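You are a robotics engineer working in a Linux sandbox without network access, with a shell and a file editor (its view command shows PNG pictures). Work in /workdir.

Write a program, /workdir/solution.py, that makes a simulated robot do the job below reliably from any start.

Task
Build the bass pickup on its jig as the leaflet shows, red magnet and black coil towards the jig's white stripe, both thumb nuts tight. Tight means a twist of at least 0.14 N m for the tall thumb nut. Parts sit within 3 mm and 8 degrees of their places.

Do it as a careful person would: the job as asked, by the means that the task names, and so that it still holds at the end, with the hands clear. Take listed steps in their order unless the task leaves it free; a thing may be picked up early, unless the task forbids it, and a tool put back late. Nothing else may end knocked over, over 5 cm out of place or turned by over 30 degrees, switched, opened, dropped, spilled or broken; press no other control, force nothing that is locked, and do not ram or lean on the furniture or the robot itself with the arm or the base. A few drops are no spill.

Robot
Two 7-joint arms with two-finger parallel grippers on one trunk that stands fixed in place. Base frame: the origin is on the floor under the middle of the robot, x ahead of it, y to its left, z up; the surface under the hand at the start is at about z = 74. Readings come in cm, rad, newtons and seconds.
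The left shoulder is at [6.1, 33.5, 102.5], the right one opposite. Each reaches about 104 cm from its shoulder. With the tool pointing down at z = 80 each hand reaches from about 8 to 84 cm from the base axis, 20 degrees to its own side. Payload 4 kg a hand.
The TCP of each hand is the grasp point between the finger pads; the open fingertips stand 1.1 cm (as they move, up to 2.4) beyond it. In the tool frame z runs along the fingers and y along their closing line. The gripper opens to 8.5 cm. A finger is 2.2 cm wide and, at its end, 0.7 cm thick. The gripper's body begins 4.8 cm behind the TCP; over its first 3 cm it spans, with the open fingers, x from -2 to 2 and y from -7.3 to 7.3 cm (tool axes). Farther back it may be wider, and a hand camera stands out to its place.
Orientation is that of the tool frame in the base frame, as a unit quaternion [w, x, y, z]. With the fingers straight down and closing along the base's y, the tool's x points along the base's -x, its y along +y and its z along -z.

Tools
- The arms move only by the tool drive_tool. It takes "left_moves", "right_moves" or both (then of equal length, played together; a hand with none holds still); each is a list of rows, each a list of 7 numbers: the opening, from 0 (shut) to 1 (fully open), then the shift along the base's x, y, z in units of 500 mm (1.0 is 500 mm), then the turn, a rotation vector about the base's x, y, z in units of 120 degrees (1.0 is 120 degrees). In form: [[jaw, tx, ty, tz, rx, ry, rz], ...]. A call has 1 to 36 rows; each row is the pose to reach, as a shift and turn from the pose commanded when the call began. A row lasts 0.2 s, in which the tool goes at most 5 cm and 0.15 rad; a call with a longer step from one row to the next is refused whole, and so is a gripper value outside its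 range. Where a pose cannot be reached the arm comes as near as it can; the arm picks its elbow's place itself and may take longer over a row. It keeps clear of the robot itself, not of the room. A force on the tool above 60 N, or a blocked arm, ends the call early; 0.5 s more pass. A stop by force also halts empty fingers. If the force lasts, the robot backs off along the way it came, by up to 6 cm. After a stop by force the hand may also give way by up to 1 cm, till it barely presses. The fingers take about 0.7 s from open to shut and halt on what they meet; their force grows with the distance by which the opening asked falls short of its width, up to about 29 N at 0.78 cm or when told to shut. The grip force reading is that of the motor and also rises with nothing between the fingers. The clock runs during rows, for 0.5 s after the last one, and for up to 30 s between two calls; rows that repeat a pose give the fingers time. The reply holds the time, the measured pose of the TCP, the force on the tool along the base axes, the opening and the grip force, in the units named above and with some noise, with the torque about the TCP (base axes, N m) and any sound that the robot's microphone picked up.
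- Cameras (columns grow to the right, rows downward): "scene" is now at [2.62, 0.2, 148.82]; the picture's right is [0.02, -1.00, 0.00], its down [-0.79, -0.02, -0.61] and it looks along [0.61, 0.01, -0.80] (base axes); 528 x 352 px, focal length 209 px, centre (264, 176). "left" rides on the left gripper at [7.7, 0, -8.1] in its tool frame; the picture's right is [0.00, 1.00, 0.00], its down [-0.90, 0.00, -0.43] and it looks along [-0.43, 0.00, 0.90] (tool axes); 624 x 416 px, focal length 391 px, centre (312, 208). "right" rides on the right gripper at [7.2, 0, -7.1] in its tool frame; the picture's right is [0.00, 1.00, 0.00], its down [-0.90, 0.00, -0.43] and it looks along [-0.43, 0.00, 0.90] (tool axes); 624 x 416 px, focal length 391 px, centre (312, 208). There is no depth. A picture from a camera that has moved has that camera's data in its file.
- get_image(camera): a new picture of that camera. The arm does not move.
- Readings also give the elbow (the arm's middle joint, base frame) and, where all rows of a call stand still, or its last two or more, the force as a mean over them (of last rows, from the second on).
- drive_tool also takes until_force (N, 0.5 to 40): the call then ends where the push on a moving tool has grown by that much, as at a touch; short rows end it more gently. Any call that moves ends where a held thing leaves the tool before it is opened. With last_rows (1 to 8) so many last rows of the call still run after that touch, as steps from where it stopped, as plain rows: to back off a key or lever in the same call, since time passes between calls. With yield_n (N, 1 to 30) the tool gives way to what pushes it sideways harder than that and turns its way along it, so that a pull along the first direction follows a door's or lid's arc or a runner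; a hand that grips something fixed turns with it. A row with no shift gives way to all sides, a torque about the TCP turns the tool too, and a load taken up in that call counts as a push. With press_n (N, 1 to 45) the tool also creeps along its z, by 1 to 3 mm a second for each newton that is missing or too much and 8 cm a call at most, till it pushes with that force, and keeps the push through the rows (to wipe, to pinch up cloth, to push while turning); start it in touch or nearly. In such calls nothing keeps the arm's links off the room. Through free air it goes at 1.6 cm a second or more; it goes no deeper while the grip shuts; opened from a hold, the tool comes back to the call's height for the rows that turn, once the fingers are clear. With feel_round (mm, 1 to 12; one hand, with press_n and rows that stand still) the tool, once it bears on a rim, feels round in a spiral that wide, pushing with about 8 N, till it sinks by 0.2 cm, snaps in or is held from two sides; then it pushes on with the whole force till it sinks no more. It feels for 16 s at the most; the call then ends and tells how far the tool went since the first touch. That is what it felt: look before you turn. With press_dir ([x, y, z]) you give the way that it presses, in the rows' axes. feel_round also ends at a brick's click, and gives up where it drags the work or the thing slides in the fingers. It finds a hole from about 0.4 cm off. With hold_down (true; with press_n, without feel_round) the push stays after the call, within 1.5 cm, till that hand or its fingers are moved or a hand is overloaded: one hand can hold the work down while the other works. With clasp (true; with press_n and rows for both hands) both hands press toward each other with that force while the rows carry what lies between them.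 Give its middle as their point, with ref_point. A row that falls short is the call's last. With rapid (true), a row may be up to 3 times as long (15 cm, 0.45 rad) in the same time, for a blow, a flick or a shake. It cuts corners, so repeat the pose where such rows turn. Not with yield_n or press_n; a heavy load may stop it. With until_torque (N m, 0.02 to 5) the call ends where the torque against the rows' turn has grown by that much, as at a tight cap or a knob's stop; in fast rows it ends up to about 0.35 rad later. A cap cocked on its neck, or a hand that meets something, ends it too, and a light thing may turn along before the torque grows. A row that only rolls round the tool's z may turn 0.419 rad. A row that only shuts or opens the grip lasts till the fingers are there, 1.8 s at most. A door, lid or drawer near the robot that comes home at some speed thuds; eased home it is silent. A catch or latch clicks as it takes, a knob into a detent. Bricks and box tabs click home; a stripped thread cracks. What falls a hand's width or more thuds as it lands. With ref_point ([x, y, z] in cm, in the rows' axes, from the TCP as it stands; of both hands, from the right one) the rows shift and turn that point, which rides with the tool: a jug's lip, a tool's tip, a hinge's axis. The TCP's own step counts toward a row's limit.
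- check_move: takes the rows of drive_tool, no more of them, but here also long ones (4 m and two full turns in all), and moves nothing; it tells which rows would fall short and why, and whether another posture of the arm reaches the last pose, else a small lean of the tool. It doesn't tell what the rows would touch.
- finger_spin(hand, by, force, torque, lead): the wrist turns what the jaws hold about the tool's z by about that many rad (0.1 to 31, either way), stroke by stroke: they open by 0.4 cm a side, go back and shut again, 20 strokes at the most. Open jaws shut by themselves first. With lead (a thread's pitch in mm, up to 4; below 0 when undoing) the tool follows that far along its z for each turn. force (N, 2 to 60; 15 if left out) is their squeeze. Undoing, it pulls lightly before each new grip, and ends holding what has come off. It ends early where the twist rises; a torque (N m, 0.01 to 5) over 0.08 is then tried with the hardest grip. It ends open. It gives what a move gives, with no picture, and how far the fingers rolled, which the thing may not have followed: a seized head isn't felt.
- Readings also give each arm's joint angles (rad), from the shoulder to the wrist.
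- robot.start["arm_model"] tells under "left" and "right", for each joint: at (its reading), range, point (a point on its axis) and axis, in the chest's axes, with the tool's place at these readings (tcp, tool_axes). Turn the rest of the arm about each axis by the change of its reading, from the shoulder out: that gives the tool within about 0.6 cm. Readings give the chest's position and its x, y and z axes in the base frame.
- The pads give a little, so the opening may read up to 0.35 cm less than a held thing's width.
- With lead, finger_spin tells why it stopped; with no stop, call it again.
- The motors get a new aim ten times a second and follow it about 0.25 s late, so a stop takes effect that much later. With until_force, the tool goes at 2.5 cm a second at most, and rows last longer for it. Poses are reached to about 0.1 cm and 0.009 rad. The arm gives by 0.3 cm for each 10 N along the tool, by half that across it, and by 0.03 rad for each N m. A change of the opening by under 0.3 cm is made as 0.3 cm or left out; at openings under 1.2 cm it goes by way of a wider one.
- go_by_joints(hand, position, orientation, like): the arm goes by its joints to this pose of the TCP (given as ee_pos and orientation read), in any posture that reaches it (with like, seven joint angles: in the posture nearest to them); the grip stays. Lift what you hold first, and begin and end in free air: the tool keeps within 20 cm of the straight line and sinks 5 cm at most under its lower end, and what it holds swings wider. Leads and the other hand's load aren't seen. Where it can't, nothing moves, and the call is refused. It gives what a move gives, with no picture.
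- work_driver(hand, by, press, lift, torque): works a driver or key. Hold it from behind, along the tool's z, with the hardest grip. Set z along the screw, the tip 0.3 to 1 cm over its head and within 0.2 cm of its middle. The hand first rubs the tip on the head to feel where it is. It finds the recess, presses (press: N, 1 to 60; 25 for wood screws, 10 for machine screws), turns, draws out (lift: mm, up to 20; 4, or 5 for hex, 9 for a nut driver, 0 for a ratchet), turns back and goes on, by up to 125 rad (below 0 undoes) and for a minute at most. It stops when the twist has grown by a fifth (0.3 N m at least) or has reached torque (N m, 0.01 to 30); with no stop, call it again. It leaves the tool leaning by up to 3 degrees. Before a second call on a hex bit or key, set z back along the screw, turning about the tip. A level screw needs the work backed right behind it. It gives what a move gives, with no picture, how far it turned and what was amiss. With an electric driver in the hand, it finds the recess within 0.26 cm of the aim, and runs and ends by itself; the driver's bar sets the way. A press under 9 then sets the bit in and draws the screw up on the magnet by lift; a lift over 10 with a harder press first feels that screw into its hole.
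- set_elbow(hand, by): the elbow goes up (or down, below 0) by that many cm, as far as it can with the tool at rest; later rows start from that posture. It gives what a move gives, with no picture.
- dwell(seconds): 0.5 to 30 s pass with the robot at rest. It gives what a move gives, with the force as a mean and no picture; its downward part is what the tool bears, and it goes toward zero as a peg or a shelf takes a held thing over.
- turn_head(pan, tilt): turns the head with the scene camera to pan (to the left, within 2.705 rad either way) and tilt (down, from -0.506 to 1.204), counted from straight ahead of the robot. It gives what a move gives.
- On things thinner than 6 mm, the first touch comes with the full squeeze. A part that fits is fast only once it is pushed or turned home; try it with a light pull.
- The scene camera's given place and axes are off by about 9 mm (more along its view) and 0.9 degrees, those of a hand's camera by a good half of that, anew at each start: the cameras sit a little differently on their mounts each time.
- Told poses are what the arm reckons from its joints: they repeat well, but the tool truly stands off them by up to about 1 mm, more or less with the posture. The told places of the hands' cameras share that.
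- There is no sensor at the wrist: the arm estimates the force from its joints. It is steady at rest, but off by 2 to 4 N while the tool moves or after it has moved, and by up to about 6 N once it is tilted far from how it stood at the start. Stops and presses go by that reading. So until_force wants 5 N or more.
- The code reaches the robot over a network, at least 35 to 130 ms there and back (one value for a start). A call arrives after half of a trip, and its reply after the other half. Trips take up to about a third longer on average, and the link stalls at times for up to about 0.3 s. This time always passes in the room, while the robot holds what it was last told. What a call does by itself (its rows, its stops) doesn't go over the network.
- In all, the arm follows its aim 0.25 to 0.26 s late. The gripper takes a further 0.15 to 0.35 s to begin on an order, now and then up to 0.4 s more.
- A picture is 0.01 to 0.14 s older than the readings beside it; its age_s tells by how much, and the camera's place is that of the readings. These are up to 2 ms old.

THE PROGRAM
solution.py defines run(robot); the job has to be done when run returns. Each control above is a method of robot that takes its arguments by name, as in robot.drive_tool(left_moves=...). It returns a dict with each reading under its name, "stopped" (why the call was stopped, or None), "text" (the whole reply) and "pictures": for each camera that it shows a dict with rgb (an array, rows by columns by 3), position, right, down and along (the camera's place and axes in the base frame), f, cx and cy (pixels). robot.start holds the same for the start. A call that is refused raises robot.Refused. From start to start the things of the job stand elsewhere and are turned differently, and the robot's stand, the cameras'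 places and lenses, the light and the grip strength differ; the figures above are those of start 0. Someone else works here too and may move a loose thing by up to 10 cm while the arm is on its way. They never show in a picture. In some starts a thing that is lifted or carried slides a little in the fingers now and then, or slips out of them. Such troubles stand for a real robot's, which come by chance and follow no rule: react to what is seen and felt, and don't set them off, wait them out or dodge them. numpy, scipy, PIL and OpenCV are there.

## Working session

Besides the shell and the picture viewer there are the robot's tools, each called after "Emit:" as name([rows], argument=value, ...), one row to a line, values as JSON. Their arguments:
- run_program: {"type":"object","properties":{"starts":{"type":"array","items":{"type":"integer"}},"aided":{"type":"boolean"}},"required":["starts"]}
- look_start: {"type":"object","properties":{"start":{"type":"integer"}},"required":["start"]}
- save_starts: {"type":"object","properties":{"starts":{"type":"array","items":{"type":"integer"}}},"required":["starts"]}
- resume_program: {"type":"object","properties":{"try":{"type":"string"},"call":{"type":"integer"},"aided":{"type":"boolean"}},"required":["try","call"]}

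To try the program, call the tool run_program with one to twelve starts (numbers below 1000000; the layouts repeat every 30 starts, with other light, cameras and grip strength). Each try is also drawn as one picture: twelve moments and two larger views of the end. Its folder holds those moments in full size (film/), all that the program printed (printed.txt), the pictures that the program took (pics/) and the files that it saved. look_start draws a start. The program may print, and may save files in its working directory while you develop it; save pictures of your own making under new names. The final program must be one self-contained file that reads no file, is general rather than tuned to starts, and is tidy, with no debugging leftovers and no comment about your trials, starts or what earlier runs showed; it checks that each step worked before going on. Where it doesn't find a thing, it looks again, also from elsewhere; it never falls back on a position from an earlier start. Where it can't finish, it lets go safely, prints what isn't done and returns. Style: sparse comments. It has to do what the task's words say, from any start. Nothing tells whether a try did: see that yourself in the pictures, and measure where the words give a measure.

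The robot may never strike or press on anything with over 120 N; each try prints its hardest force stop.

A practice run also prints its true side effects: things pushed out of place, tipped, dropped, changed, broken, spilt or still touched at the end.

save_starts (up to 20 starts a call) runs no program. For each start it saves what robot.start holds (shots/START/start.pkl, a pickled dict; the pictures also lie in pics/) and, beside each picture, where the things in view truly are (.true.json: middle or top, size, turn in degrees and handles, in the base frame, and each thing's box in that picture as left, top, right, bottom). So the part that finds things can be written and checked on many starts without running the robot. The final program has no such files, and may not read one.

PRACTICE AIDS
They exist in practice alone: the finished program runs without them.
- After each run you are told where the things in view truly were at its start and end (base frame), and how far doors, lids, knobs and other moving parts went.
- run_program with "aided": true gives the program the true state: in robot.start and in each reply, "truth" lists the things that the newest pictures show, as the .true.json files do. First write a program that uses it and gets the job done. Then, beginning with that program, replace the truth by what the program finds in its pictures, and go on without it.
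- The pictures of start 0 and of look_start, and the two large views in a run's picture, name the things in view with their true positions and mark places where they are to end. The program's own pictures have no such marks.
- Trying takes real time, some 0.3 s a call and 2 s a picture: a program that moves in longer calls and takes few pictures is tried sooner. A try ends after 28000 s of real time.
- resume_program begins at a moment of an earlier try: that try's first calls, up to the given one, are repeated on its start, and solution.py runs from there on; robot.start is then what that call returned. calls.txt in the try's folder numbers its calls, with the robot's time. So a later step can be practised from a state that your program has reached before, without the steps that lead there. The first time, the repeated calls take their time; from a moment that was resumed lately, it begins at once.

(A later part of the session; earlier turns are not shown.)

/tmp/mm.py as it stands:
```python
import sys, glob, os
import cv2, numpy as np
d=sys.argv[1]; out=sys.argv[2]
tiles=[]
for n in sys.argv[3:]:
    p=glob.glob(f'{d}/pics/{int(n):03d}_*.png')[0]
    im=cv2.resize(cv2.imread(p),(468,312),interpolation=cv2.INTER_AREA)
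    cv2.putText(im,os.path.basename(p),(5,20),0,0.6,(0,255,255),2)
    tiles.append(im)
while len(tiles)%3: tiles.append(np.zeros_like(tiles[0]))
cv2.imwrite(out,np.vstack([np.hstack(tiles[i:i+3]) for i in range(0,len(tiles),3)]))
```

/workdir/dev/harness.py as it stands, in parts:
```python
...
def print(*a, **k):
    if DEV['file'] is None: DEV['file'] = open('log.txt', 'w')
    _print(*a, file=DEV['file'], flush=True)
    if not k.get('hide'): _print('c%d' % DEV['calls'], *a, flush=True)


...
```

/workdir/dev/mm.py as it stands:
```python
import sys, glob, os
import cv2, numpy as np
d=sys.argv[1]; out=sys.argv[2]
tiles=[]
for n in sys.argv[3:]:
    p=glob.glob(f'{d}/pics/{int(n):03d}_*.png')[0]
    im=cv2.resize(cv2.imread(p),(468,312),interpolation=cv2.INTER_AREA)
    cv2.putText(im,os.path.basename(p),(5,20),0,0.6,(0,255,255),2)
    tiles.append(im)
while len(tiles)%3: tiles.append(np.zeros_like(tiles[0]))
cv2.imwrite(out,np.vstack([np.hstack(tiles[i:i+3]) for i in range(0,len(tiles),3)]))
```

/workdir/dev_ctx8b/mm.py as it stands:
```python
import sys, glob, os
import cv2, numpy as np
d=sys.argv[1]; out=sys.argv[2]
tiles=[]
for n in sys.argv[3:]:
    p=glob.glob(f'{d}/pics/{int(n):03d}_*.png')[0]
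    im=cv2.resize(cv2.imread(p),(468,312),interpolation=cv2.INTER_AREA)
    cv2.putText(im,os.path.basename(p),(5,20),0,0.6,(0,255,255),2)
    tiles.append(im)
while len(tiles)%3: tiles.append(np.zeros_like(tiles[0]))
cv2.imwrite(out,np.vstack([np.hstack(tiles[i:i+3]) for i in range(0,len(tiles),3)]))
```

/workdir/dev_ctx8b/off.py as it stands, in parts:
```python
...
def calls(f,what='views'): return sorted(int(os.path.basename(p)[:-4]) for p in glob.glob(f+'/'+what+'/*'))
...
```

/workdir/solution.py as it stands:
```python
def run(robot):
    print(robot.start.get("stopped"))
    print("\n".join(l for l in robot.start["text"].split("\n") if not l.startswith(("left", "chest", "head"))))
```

Emit:
resume_program(try="036_start259", call=64)

```text
start 259: the program ran to its end; ended at 153 s after 0 calls; force stops 0; side effects: bp base is still touched; picture: runs/040_start259/film.png
truly, at the start (base frame, cm): brass base plate middle [52.4, 10.0, 76.8], turned 102.0 degrees; red bar magnet middle [63.9, 8.7, 75.3], turned 72.0 degrees; black coil middle [47.2, -16.2, 75.1], turned -105.0 degrees; pole piece middle [46.5, -4.6, 75.2], turned 28.0 degrees; pole piece middle [46.7, -8.2, 75.2], turned -34.0 degrees; pole piece middle [67.4, -27.4, 76.0], turned -153.0 degrees; pole piece middle [37.5, -22.9, 75.2], turned 109.0 degrees; blue bar magnet middle [72.0, -6.7, 74.5], turned -27.0 degrees; cream coil middle [64.0, -20.2, 75.5], turned 85.0 degrees; pole piece middle [41.6, -41.2, 75.2], turned -55.0 degrees; pole piece middle [60.4, -17.7, 75.2], turned 94.0 degrees; pole piece middle [39.8, -36.4, 75.2], turned 22.0 degrees; pole piece middle [43.0, -30.6, 75.2], turned -171.0 degrees; pickup cover middle [36.6, 20.4, 76.1],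 turned 121.0 degrees; tall thumb nut middle [43.1, 1.2, 74.8], turned -65.0 degrees; tall thumb nut middle [72.8, -20.2, 74.8], turned 37.0 degrees
truly, at the end (base frame, cm): brass base plate middle [53.3, 7.9, 79.4], turned 94.0 degrees; red bar magnet middle [63.9, 8.7, 75.3], turned 72.0 degrees; black coil middle [47.2, -16.2, 75.1], turned -105.0 degrees; pole piece middle [46.5, -4.6, 75.2], turned 28.0 degrees; pole piece middle [46.7, -8.2, 75.2], turned -34.0 degrees; pole piece middle [67.4, -27.4, 76.0], turned -153.0 degrees; pole piece middle [37.5, -22.9, 75.2], turned 109.0 degrees; blue bar magnet middle [72.0, -6.7, 74.5], turned -27.0 degrees; cream coil middle [64.0, -20.2, 75.5], turned 85.0 degrees; pole piece middle [43.0, -30.6, 75.2], turned -171.0 degrees; pickup cover middle [36.6, 20.4, 76.1], turned 121.0 degrees; tall thumb nut middle [43.1, 1.2, 74.8], turned -65.0 degrees; cover board middle [52.0, 16.4, 74.7], turned -84.0 degrees; burnt valve middle [56.6, 35.5, 79.1], turned -90.0 degrees; valve holding block middle [56.6, 35.5, 75.0], turned -90.0 degrees; new valve middle [55.4, 49.7, 83.6], turned -90.0 degrees
stopped in row 10 (right hand): the arm was blocked; the commanded pose is now the measured one
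time: 152.6
right_ee_pos: [51.92, 10.36, 84.88]
right_orientation: [-0.113, 0.982, 0.148, 0.004]
right_force: [0.4, -0.6, 0.6]
right_torque: [0.12, 0.16, 0.07]
right_finger_gap: 0.36
right_gripper_force: 29.3
right_joint angles: [0.92, 0.892, 0.529, 1.234, -0.698, 1.086, 0.047]
right_elbow: [26.5, -7.2, 128.68]
right joints allow a turn about the tool's z of: [3.316, -4.014]
stops so far: 1
stopped in row 10 (right hand): the arm was blocked; the commanded pose is now the measured one
```

```bash
cd /workdir; python3 - <<'E'
import cv2
im=cv2.imread('runs/040_start259/film.png'); print(im.shape)
cv2.imwrite('/tmp/f40.png', im[-400:])
E
sed -n 150,275p dev/p4_hand.py
```

```text
(1000, 1280, 3)

    def note(self, reply):
        self.reading.update({k[len(self.side) + 1:]: v for k, v in reply.items() if k.startswith(self.side + "_")})
        w, x, y, z = self.reading["orientation"]
        self.tool = pose(self.reading["ee_pos"], Rotation.from_quat([x, y, z, w]).as_matrix())
        self.joints, self.gap = np.array(self.reading["joint angles"]), self.reading["finger_gap"]
        self.stopped = reply.get("stopped")

    def call(self, control, **arguments):
        try:
            reply = control(**arguments)
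        except self.robot.Refused as refusal:
            raise Trouble(f"the {self.side} arm refuses a move: {refusal}") from None
        self.note(reply)
        return reply

    def drive(self, path, gap=None, rest=0, **options):
        """Follows the poses and stays at the last for some rows. False if the move was cut short."""
        if gap is not None:
            self.jaw = float(np.clip(gap / FULL_GAP, 0, 1))
        origin, path = self.tool, list(path) + [path[-1]] * rest
        while path:
            steps = []
            while path and len(steps) < 36 and np.linalg.norm(difference(path[0], origin)[3:]) < 2.9:
                last = path.pop(0)
                steps.append(difference(last, origin))
            rows = [[self.jaw, *(s[:3] / 50).tolist(), *(s[3:] / np.radians(120)).tolist()] for s in steps]
            self.call(self.robot.drive_tool, **{self.side + "_moves": rows}, **options)
            if self.stopped:
                return False
            origin = last
        return True

    def move(self, target, gap=None, rest=2, shift=3.5, **options):
        return self.drive(between(self.tool, target, shift), gap, rest, **options)

    def grip(self, gap):
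        self.drive([self.tool], gap)

    def near(self, target, shift=0.4, angle=0.04):
        error = difference(target, self.tool)
        return np.linalg.norm(error[:3]) < shift and np.linalg.norm(error[3:]) < angle

    def swing(self, target, joints):
        x, y, z, w = Rotation.from_matrix(target[:3, :3]).as_quat().tolist()
        self.call(self.robot.go_by_joints, hand=self.side, position=target[:3, 3].tolist(), orientation=[w, x, y, z],
                  like=joints.tolist())

    def spin(self, angle, squeeze, torque):
        """Screws in what lies between the fingers, and returns how far they rolled."""
        reply = self.call(self.robot.finger_spin, hand=self.side, by=angle, force=squeeze, torque=torque,
                          lead=10 * THREAD_PITCH)
        self.jaw = self.gap / FULL_GAP
        return reply["fingers rolled"]

    def paths(self, target, free):
        """The lowest free path up, across and down, for either way of turning."""
        for angle in ways_round(self.tool, target):
            for lift in (None, 0, 1.5, 3, 5, 8, 12):
                height = 0 if lift is None else max(self.tool[2, 3], target[2, 3]) + lift
                up, over = (shifted(t, max(0, height - t[2, 3]) * Z) for t in (self.tool, target))
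                if all(free(t) for t in [up] + between(up, over, 1.8, 0.15, angle)):
                    rise = between(self.tool, up, 2.5) if up[2, 3] > self.tool[2, 3] + 0.1 else []
                    sink = between(over, target, 2.0) if over[2, 3] > target[2, 3] + 0.1 else []
                    yield rise + between(up, over, 3.5 if self.load is None else 1.5, way=angle) + sink
                    break

    def glide(self, target, free, gap, posture, leeway):
        """Goes to a pose if a free path leaves the arm near the given posture. False if it is not there afterwards."""
        for path in self.paths(target, free):
            joints = self.arm.follow(self.joints, path)
            if joints is not None and np.abs(joints - posture).max() < leeway:
                self.carry(path, gap)
                return self.near(target, 0.5, 0.05)
        return False

    def travel(self, target, free, gap=None):
        """Takes the tool to a pose through the poses that count as free, if need be by way of a clear place."""
        goal = self.arm.posture(target)
        if goal is None:
            raise Trouble(f"the {self.side} arm cannot reach {target[:3, 3].round()}")
        if self.glide(target, free, gap, goal[0], LEEWAY):
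            return
        log("via clearing", self.side, self.load is not None, self.stopped, difference(target, self.tool))
        middle = (self.tool[:3, 3] + target[:3, 3]) / 2
        clearing = np.array([np.clip(middle[0], 42, 52), np.clip(middle[1], -25 if self.sign < 0 else -5, 12), TABLE + 12])
        back = pose(clearing, self.tool[:3, :3])
        high = shifted(self.tool, max(4, TABLE + 19 - self.tool[2, 3]) * Z)
        self.carry(next(self.paths(back, free), None) or between(self.tool, high, 2.0) + between(high, back, 2.0), gap)
        if self.glide(target, free, gap, goal[0], LEEWAY):
            return
        turned = pose(clearing + 7 * Z, target[:3, :3])
        posture = self.arm.posture(turned)
        if posture is not None and not self.glide(turned, free, gap, posture[0], 0.5):
            self.carry(between(self.tool, pose(turned[:3, 3], self.tool[:3, :3]), 1.5), gap)
            log("swing")
            self.swing(turned, posture[0])
        if not self.glide(target, free, gap, goal[0], np.inf):
            raise Trouble(f"the {self.side} arm finds no way to {target[:3, 3].round()}")

    def holding(self):
        return self.load is not None and self.gap > max(self.load.width - 0.45, self.load.width / 2)

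    def carry(self, path, gap=None, **options):
        self.drive(path, gap, rest=2, **options)
        if self.load is not None and not self.holding():
            log("slip", self.stopped, self.gap, self.tool[:3, 3])
            raise Trouble(f"the {self.load.thing.kind.name} slipped out of the fingers")

    def look(self):
        picture = self.robot.get_image(camera=self.side)["pictures"][self.side]
        tool = pose(self.tool[:3, 3], self.camera_turn(picture) @ self.told_turn.T)
        return View(self, picture, tool, self.gap)

    def aimed(self, point, distance, yaw, slant):
        """The tool pose from which the camera sees a point in mid-picture, looking along yaw and slant off plumb."""
        lean = slant - np.arccos(self.nominal[2, 2])
        camera = upright((0, 0, 0), yaw, lean) @ self.nominal
        return upright(point - distance * camera[:3, 2] - camera[:3, 3], yaw, lean)
```

View /tmp/f40.png

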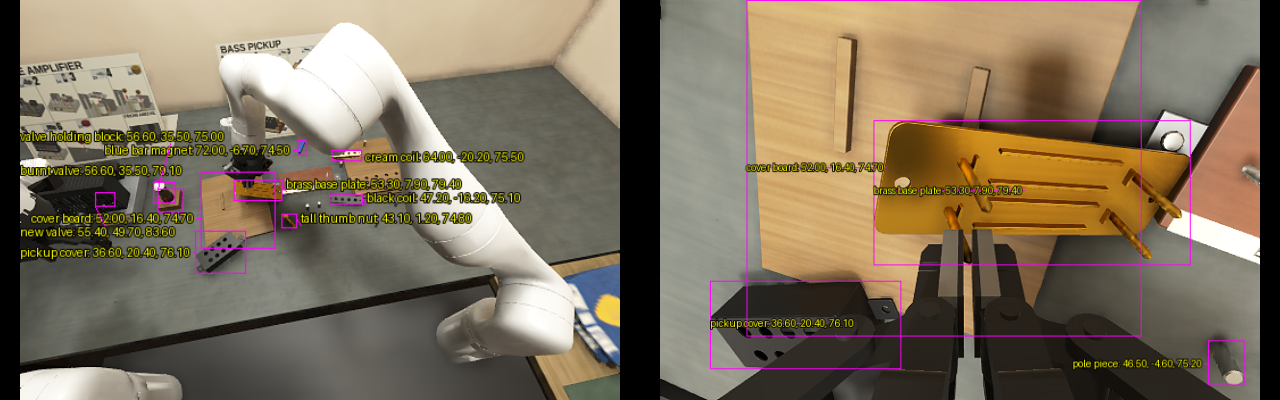

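Emit:
resume_program(try="036_start259", call=361)

```text
start 259: the program ran to its end; ended at 675 s after 0 calls; force stops 1, the hardest at 74 N; side effects: none; picture: runs/041_start259/film.png
truly, at the start (base frame, cm): brass base plate middle [52.4, 10.0, 76.8], turned 102.0 degrees; red bar magnet middle [63.9, 8.7, 75.3], turned 72.0 degrees; black coil middle [47.2, -16.2, 75.1], turned -105.0 degrees; pole piece middle [46.5, -4.6, 75.2], turned 28.0 degrees; pole piece middle [46.7, -8.2, 75.2], turned -34.0 degrees; pole piece middle [67.4, -27.4, 76.0], turned -153.0 degrees; pole piece middle [37.5, -22.9, 75.2], turned 109.0 degrees; blue bar magnet middle [72.0, -6.7, 74.5], turned -27.0 degrees; cream coil middle [64.0, -20.2, 75.5], turned 85.0 degrees; pole piece middle [41.6, -41.2, 75.2], turned -55.0 degrees; pole piece middle [60.4, -17.7, 75.2], turned 94.0 degrees; pole piece middle [39.8, -36.4, 75.2], turned 22.0 degrees; pole piece middle [43.0, -30.6, 75.2], turned -171.0 degrees; pickup cover middle [36.6, 20.4, 76.1], turned 121.0 degrees; tall thumb nut middle [43.1, 1.2, 74.8], turned -65.0 degrees; tall thumb nut middle [72.8, -20.2, 74.8], turned 37.0 degrees
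truly, at the end (base frame, cm): brass base plate middle [56.6, -6.0, 76.8], turned 90.0 degrees; pole piece middle [67.4, -27.4, 76.0], turned -153.0 degrees; pole piece middle [37.5, -22.9, 75.2], turned 109.0 degrees; pole piece middle [39.8, -36.4, 75.2], turned 22.0 degrees; pickup cover middle [56.6, -6.0, 77.0], turned 89.0 degrees; tall thumb nut middle [43.1, 1.2, 74.8], turned -65.0 degrees; tall thumb nut middle [44.4, -10.2, 76.3], turned 99.0 degrees; pole piece board middle [58.6, -27.5, 74.8], turned -90.0 degrees; cover board middle [52.0, 16.4, 74.7], turned -84.0 degrees; new valve middle [55.4, 49.7, 83.6], turned -90.0 degrees; burnt valve middle [56.6, 35.5, 79.1], turned -90.0 degrees; valve cage middle [55.4, 56.2, 84.7], turned -90.0 degrees; valve holding block middle [56.6, 35.5, 75.0], turned -90.0 degrees; valve amplifier middle [59.8, 56.0, 82.7], turned -90.0 degrees; leaflet middle [87.0, -6.0, 87.3], turned -90.0 degrees
stopped in row 31 (right hand): the held thing left the tool; the commanded pose is now the measured one
time: 675.0
right_ee_pos: [44.01, -8.54, 83.05]
right_orientation: [0.227, 0.67, 0.67, -0.226]
right_force: [-1.8, 0.4, 0.0]
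right_torque: [-0.15, -0.25, 0.19]
right_finger_gap: 0.0
right_gripper_force: 26.9
right_joint angles: [0.471, 1.079, -0.784, 1.33, 0.916, 1.696, 0.168]
right_elbow: [39.2, -16.9, 122.68]
right joints allow a turn about the tool's z of: [4.712, -2.967]
stops so far: 2, the hardest at 74 N
stopped in row 31 (right hand): the held thing left the tool; the commanded pose is now the measured one
```

View /workdir/runs/041_start259/film.png

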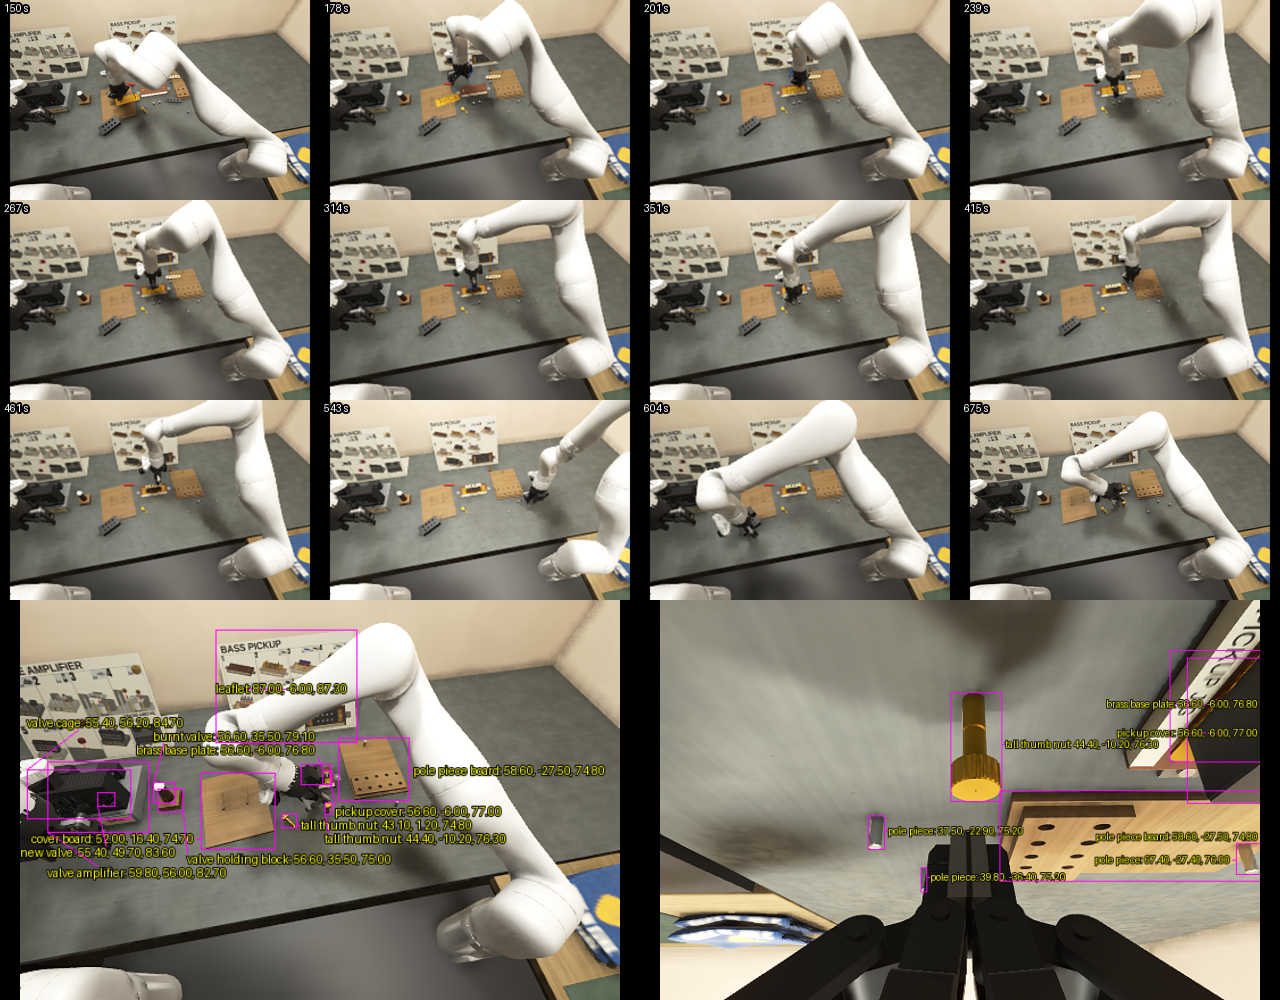

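```bash
cd /workdir; cp dev/final_v2.py solution.py; ls runs/041_start259 runs/041_start259/pics | head -20; tail -3 runs/041_start259/calls.txt; sed -n 355,364p runs/036_start259/calls.txt; python3 - <<'E'
import cv2
a=cv2.imread('runs/036_start259/film/07_676s.png'); print(a.shape)
b=cv2.imread('runs/036_start259/film/11_1473s.png')
cv2.imwrite('/tmp/f36.png', cv2.resize(cv2.hconcat([a,b]),None,fx=1400/(2*a.shape[1]),fy=1400/(2*a.shape[1])))
E
```

```text
runs/041_start259:
calls.txt
film
film.png
printed.txt
solution.py
359 665.9 s drive_tool
360 667.7 s drive_tool
361 675.0 s drive_tool
355 667.8 s drive_tool
356 667.9 s get_image
357 671.8 s drive_tool
358 673.0 s drive_tool
359 674.2 s drive_tool
360 676.0 s drive_tool
361 678.5 s drive_tool
362 680.5 s drive_tool
363 684.8 s drive_tool
364 684.9 s get_image
(400, 640, 3)ls: cannot access 'runs/041_start259/pics': No such file or directory
```

View /tmp/f36.png

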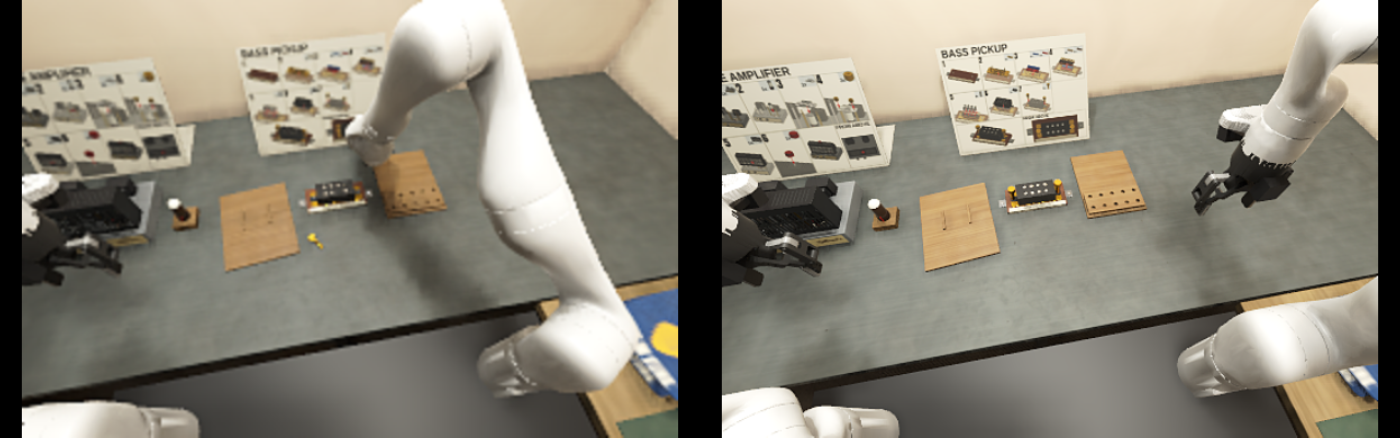

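```bash
cd /workdir; cat > solution.py <<'E'
def run(robot):
    print(robot.start.get("stopped"))
    print("\n".join(l for l in robot.start["text"].split("\n") if not l.startswith(("left", "chest", "head"))))
E
python3 - <<'E'
rows=[l.split() for l in open('/workdir/runs/036_start259/calls.txt')]
prev=0; out=[]
for r in rows:
    t=float(r[1])
    if 56<int(r[0])<=340: out.append('%s%s%.1f'%(r[0],{'drive_tool':'d','get_image':'P','go_by_joints':'J','finger_spin':'S'}.get(r[3],r[3]),t-prev) if r[3]!='get_image' else 'P')
    prev=t
print(' '.join(out))
E
L=$(ls runs/036_start259/pics/*.png | xargs -n1 basename | sort -n | cut -d_ -f1 | awk '$1>=66' | head -12 | tr '\n' ' '); echo $L; python3 dev/mm.py runs/036_start259 /tmp/m259.png $L
```

```text
57d33.2 P 59d1.7 P 61d4.1 62d1.4 63d1.8 64d2.6 65d2.0 66d1.4 67d2.0 68d3.6 P 70d4.7 P 72d3.5 P 74d7.5 P 76d1.7 P 78d4.2 79d1.4 80d1.8 81d3.5 P 83d2.7 P 85d1.5 P 87d6.0 88d1.2 89d2.0 90d2.2 P 92d1.4 P 94d3.1 P 96d1.7 P 98d3.5 99d1.4 100d0.8 101d0.8 102d0.8 103d0.8 104d1.8 105d4.4 P 107d2.2 P 109d2.7 110d1.6 111d2.0 112d2.3 P 114d1.4 P 116d3.3 P 118d1.7 P 120d3.3 121d1.5 122d0.7 123d0.8 124d0.8 125d0.8 126d1.8 127d4.1 P 129d2.2 P 131d1.7 P 133d2.1 134d1.4 135d2.0 136d2.2 P 138d1.5 P 140d4.3 P 142d1.9 143d2.6 144J3.4 145d1.8 P 147d4.1 148d1.3 149d1.8 150d3.6 P 152d2.5 P 154d1.5 P 156d6.4 157d1.8 158d2.0 159d2.0 P 161d1.4 P 163d5.6 P 165d1.6 P 167d3.7 168d1.2 169d1.8 170d3.3 P 172d2.5 P 174d3.6 175d1.4 176d2.0 177d2.0 P 179d1.4 P 181d3.0 P 183d1.7 P 185d3.4 186d1.2 187d1.8 188d3.1 P 190d2.2 P 192d1.5 P 194d5.0 195d1.6 196d2.0 197d2.0 P 199d1.5 P 201d3.0 P 203d1.6 P 205d3.4 206d1.2 207d1.8 208d3.1 P 210d2.1 P 212d5.1 213d6.0 214d2.0 215d2.2 P 217d1.5 P 219d3.4 P 221d1.7 P 223d3.6 224d1.4 225d1.8 226d3.5 P 228d2.2 P 230d5.0 231d1.4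 232d2.0 233d2.2 P 235d1.5 P 237d3.8 P 239d1.6 P 241d3.4 242d1.6 243d1.8 244d4.1 P 246d2.2 P 248d1.5 P 250d5.0 251d1.6 252d2.0 253d2.2 P 255d1.5 P 257d5.3 P 259d1.7 P 261d3.4 262d1.4 263d1.8 264d4.7 P 266d2.2 P 268d3.8 269d1.4 270d2.0 271d2.2 P 273d1.5 P 275d5.0 P 277d1.6 P 279d3.4 280d1.4 281d1.8 282d5.1 P 284d2.2 P 286d4.1 287d1.6 288d2.0 289d2.0 P 291d1.4 P 293d5.2 P 295d1.7 P 297d3.3 298d1.4 299d1.8 300d5.8 P 302d2.1 P 304d3.9 305d1.6 306d2.0 307d2.0 P 309d1.4 P 311d5.1 P 313d1.6 P 315d3.4 316d1.2 317d1.8 318d5.9 P 320d2.1 P 322d1.6 P 324d4.0 325d1.6 326d2.0 327d2.2 P 329d1.5 P 331d3.4 P 333d1.7 P 335d4.1 336d1.7 337d1.8 338d6.3 P 340d2.8
067 071 074 076 087 090 092 095 097 103 105 107
```

View /tmp/m259.png

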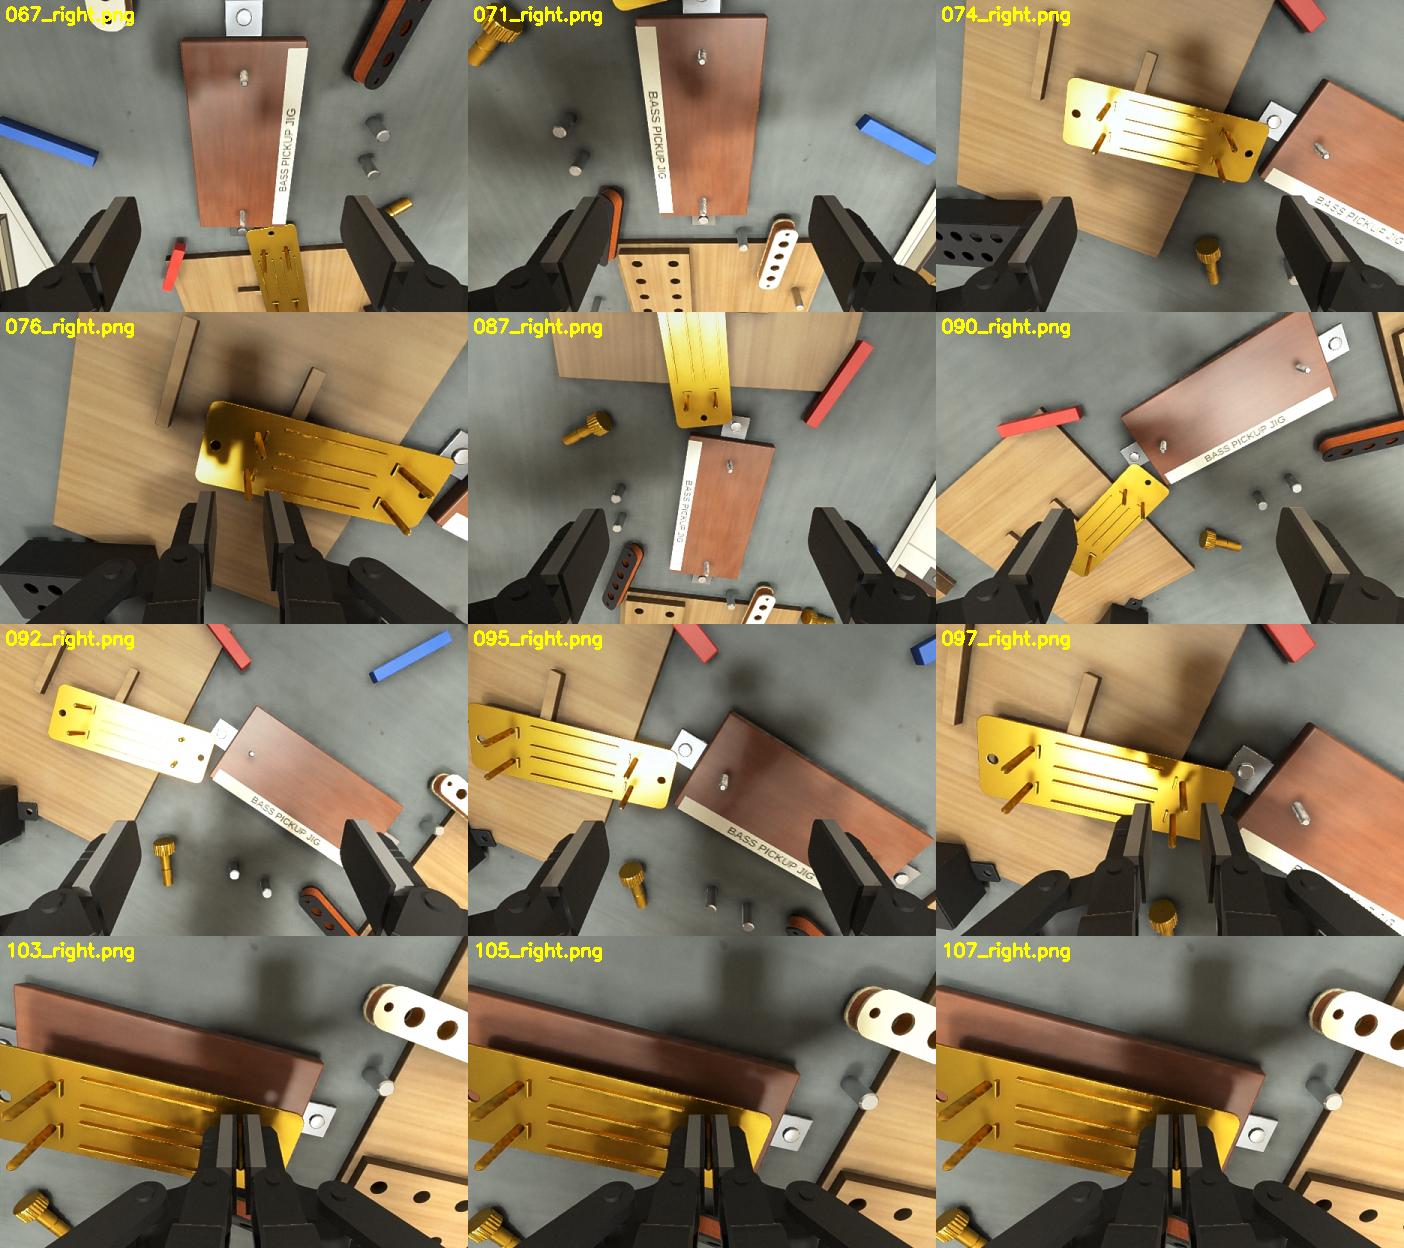

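Emit:
resume_program(try="036_start259", call=67)

```text
start 259: the program ran to its end; ended at 158 s after 0 calls; force stops 1, the hardest at 74 N; side effects: none; picture: runs/042_start259/film.png
truly, at the start (base frame, cm): brass base plate middle [52.4, 10.0, 76.8], turned 102.0 degrees; red bar magnet middle [63.9, 8.7, 75.3], turned 72.0 degrees; black coil middle [47.2, -16.2, 75.1], turned -105.0 degrees; pole piece middle [46.5, -4.6, 75.2], turned 28.0 degrees; pole piece middle [46.7, -8.2, 75.2], turned -34.0 degrees; pole piece middle [67.4, -27.4, 76.0], turned -153.0 degrees; pole piece middle [37.5, -22.9, 75.2], turned 109.0 degrees; blue bar magnet middle [72.0, -6.7, 74.5], turned -27.0 degrees; cream coil middle [64.0, -20.2, 75.5], turned 85.0 degrees; pole piece middle [41.6, -41.2, 75.2], turned -55.0 degrees; pole piece middle [60.4, -17.7, 75.2], turned 94.0 degrees; pole piece middle [39.8, -36.4, 75.2], turned 22.0 degrees; pole piece middle [43.0, -30.6, 75.2], turned -171.0 degrees; pickup cover middle [36.6, 20.4, 76.1], turned 121.0 degrees; tall thumb nut middle [43.1, 1.2, 74.8], turned -65.0 degrees; tall thumb nut middle [72.8, -20.2, 74.8], turned 37.0 degrees
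truly, at the end (base frame, cm): brass base plate middle [51.9, 10.0, 76.8], turned 106.0 degrees; red bar magnet middle [63.9, 8.7, 75.3], turned 72.0 degrees; black coil middle [47.2, -16.2, 75.1], turned -105.0 degrees; pole piece middle [46.5, -4.6, 75.2], turned 28.0 degrees; pole piece middle [46.7, -8.2, 75.2], turned -34.0 degrees; blue bar magnet middle [72.0, -6.7, 74.5], turned -27.0 degrees; cream coil middle [64.0, -20.2, 75.5], turned 85.0 degrees; pickup cover middle [36.6, 20.4, 76.1], turned 121.0 degrees; tall thumb nut middle [43.1, 1.2, 74.8], turned -65.0 degrees; tall thumb nut middle [72.8, -20.2, 74.8], turned 37.0 degrees; cover board middle [52.0, 16.4, 74.7], turned -84.0 degrees; new valve middle [55.4, 49.7, 83.6], turned -90.0 degrees; burnt valve middle [56.6, 35.5, 79.1], turned -90.0 degrees; valve cage middle [55.4, 56.2, 84.7], turned -90.0 degrees; leaflet middle [87.0, -6.0, 87.3], turned -90.0 degrees; valve holding block middle [56.6, 35.5, 75.0], turned -90.0 degrees
None
time: 158.0
right_ee_pos: [53.2, 3.98, 92.36]
right_orientation: [-0.102, 0.983, 0.151, 0.014]
right_force: [-3.1, 1.3, -0.1]
right_mean force: [-2.6, 0.71, -0.08]
right_torque: [-0.23, -0.53, -0.16]
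right_finger_gap: 0.0
right_gripper_force: 23.7
right_joint angles: [0.853, 0.74, 0.541, 1.267, -0.59, 1.182, 0.077]
right_elbow: [25.31, -11.81, 133.3]
right joints allow a turn about the tool's z of: [3.316, -4.014]
stops so far: 2, the hardest at 74 N
```

```bash
cd /workdir; sed -n 205,261p dev/p8_job.py; grep -n "def recover" -A48 dev/p8_job.py
```

```text
        if home:
            room.things.append(thing)
            seat.fill(thing, result.pose)
            return views
        seat.misses += 1
        starts = [result.pose]
        for lean, yaw in itertools.product((0.3, 0.6, 0.9), np.arange(8) * np.pi / 4) if kind.upright.round else ():
            starts.append(shifted(seat.pose, (kind.entry - 0.1) * Z) @ flat(0, 0, 0, yaw) @ pose(rotation=turn(lean * Y)))
        best = surest(room.refine(Thing(kind, kind.upright, start), views) for start in starts)
        log("not home", best.score, best.pose[:3, 3] - seat.position, best.pose[:3, 2])
        if best.score > 0.36:
            room.things.append(best)
        return None

    def inspect(self, plan):
        """Looks at a thing from close by. False if it does not lie quite as was thought."""
        room, thing, hand = self.room, plan.thing, plan.hand
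        before = thing.pose
        views = self.views_over(hand, plan.grasp, (8, 6, FULL_GAP), (3.5, 0, plan.opening))
        if not views or np.linalg.norm((hand.tool[:3, 3] - plan.grasp[:3, 3])[:2]) > 0.6:
            raise Trouble(f"there is no room over the {thing.kind.name}")
        last = room.evidence(room.locate(thing, views), views[-1:])
        log("inspect", thing.kind.name, [thing.score], last, difference(thing.pose, before), views=views, items=[(thing.lie.look, thing.pose)], truth=thing)
        if thing.score < 0.22 or last < 0.15:
            room.phantoms.append(Thing(thing.kind, thing.lie, before))
            self.lose(thing, before[:3, 3])
            raise Trouble(f"the {thing.kind.name} is not where it was seen")
        moved = difference(thing.pose, before)
        return np.linalg.norm(moved[:3]) < 0.5 and np.linalg.norm(moved[3:]) < 0.12

    # ------------------------------------------------------------ handling

    def pick(self, plan):
        thing, hand, hold, tool = plan.thing, plan.hand, plan.hold, plan.grasp
        up = way_out(tool)
        over = shifted(tool, min(thing.outline[:, 2].max() - thing.position[2] + 0.6, 3) * up)
        hand.drive(between(hand.tool, over, 0.5) + between(over, tool, 0.3), rest=2, until_force=TOUCH)
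        log("descended", difference(hand.tool, tool), bool(hand.stopped), hand.gap)
        if hand.stopped and (hand.tool[:3, 3] - tool[:3, 3]) @ up > 0.2:
            raise Trouble(f"the fingers met something over the {thing.kind.name}")
        if np.linalg.norm(difference(hand.tool, tool)[:3]) > 0.1 and not hand.stopped:
            hand.move(tool, until_force=TOUCH)
        hand.grip(0)
        log("gripped", hand.gap, hold.width, hand.reading["gripper_force"], hand.reading["force"])
        if not max(hold.width - 0.4, hold.width / 2) < hand.gap < hold.width + 0.3:
            hand.grip(plan.opening)
            raise Trouble(f"the fingers missed the {thing.kind.name}")
        if thing.lie in MAGNET_LIES and hold.width < 2 and not self.gauge(hand, thing):
            hand.grip(plan.opening)
            hand.move(over, shift=0.5)
            return False
        thing.pose = thing.pose @ plan.twin
        slack = apply(inv(hand.tool), tool[:3, 3]) * (1, 0, 1)
        hand.load = Load(thing, shifted(inv(hold.tool), slack), hand.gap)
        hand.carry(between(hand.tool, shifted(hand.tool, 1.2 * up), 0.4) + [shifted(hand.tool, 2.0 * up)])
        return True

503:    def recover(self, trouble):
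504-        print(f"{trouble}; looking again")
505-        with contextlib.suppress(Trouble):
506-            for hand in self.out:
507-                self.empty_hand(hand)
508-            doubts, self.doubts = self.doubts, []
509-            for point in doubts:
510-                self.look_again(point)
511-
512-    def fill_seats(self):
513-        searches = collections.Counter()
514-        while seat := next((seat for seat in self.seats if seat.thing is None), None):
515-            seat.tries += 1
516-            if seat.tries > 16:
517-                raise Trouble(f"the {seat.kind.name} could not be put in its place")
518-            cover = self.seats[-3]
519-            if seat.kind is POLE and cover.thing is not None:
520-                cover.thing.seat, cover.thing = None, None
521-            try:
522-                plan = self.planner.next_move(seat)
523-                if plan is not None:
524-                    self.attempt(plan)
525-                elif self.room.loose(seat.kind):
526-                    self.doubts = [self.room.loose(seat.kind)[0].position]
527-                    self.room.phantoms.append(self.room.loose(seat.kind)[0])
528-                    self.lose(self.room.loose(seat.kind)[0])
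529-                    raise Trouble(f"there is no way to take the {seat.kind.name}")
530-                elif searches[seat] < 3:
531-                    self.search(seat.kind, searches[seat])
532-                    searches[seat] += 1
533-                else:
534-                    seat.tries = 99
535-            except Trouble as trouble:
536-                self.recover(trouble)
537-
538-    def grasp_nut(self, seat, depth):
539-        """Brings the open fingers round a nut that has gone so far down its stud, and returns the hand."""
540-        hold = NUT.upright.holds[0]
541-        hand, tool = self.reach_for(seat, hold.tool)
542-        tool[2, 3] = seat.position[2] + hold.tool[2, 3] - min(depth, RUN)
543-        if hand.near(tool, 0.6, np.inf) and hand.gap > hold.width + 0.5:
544-            tool = upright(tool[:3, 3], yaw_of(hand.tool) + np.pi)
545-        else:
546-            self.go(hand, shifted(tool, 2.5 * Z), hold.width + 1.6)
547-        for _ in range(2):
548-            hand.move(tool, shift=0.3, until_force=TOUCH)
549-        return hand
550-
551-    def tighten(self, seat):
```

Emit:
resume_program(try="036_start259", call=65)

```text
start 259: the program ran to its end; ended at 155 s after 0 calls; force stops 0; side effects: bp base is still touched; picture: runs/043_start259/film.png
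truly, at the start (base frame, cm): brass base plate middle [52.4, 10.0, 76.8], turned 102.0 degrees; red bar magnet middle [63.9, 8.7, 75.3], turned 72.0 degrees; black coil middle [47.2, -16.2, 75.1], turned -105.0 degrees; pole piece middle [46.5, -4.6, 75.2], turned 28.0 degrees; pole piece middle [46.7, -8.2, 75.2], turned -34.0 degrees; pole piece middle [67.4, -27.4, 76.0], turned -153.0 degrees; pole piece middle [37.5, -22.9, 75.2], turned 109.0 degrees; blue bar magnet middle [72.0, -6.7, 74.5], turned -27.0 degrees; cream coil middle [64.0, -20.2, 75.5], turned 85.0 degrees; pole piece middle [41.6, -41.2, 75.2], turned -55.0 degrees; pole piece middle [60.4, -17.7, 75.2], turned 94.0 degrees; pole piece middle [39.8, -36.4, 75.2], turned 22.0 degrees; pole piece middle [43.0, -30.6, 75.2], turned -171.0 degrees; pickup cover middle [36.6, 20.4, 76.1], turned 121.0 degrees; tall thumb nut middle [43.1, 1.2, 74.8], turned -65.0 degrees; tall thumb nut middle [72.8, -20.2, 74.8], turned 37.0 degrees
truly, at the end (base frame, cm): brass base plate middle [53.1, 4.9, 81.2], turned 101.0 degrees; black coil middle [47.2, -16.2, 75.1], turned -105.0 degrees; pole piece middle [46.5, -4.6, 75.2], turned 28.0 degrees; pole piece middle [46.7, -8.2, 75.2], turned -34.0 degrees; blue bar magnet middle [72.0, -6.7, 74.5], turned -27.0 degrees; cream coil middle [64.0, -20.2, 75.5], turned 85.0 degrees; pickup cover middle [36.6, 20.4, 76.1], turned 121.0 degrees; tall thumb nut middle [43.1, 1.2, 74.8], turned -65.0 degrees; tall thumb nut middle [72.8, -20.2, 74.8], turned 37.0 degrees; cover board middle [52.0, 16.4, 74.7], turned -84.0 degrees; burnt valve middle [56.6, 35.5, 79.1], turned -90.0 degrees; new valve middle [55.4, 49.7, 83.6], turned -90.0 degrees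; valve holding block middle [56.6, 35.5, 75.0], turned -90.0 degrees; valve cage middle [55.4, 56.2, 84.7], turned -90.0 degrees; pole piece board middle [58.6, -27.5, 74.8], turned -90.0 degrees; leaflet middle [87.0, -6.0, 87.3], turned -90.0 degrees
None
time: 154.6
right_ee_pos: [51.69, 5.38, 87.69]
right_orientation: [-0.129, 0.979, 0.155, 0.007]
right_force: [-7.2, 6.2, 24.1]
right_mean force: [-6.84, 6.37, 23.9]
right_torque: [0.56, 0.53, -0.07]
right_finger_gap: 0.36
right_gripper_force: 28.9
right_joint angles: [0.853, 0.778, 0.51, 1.37, -0.686, 1.065, 0.166]
right_elbow: [26.01, -11.01, 132.2]
right joints allow a turn about the tool's z of: [3.491, -4.014]
stops so far: 1
```

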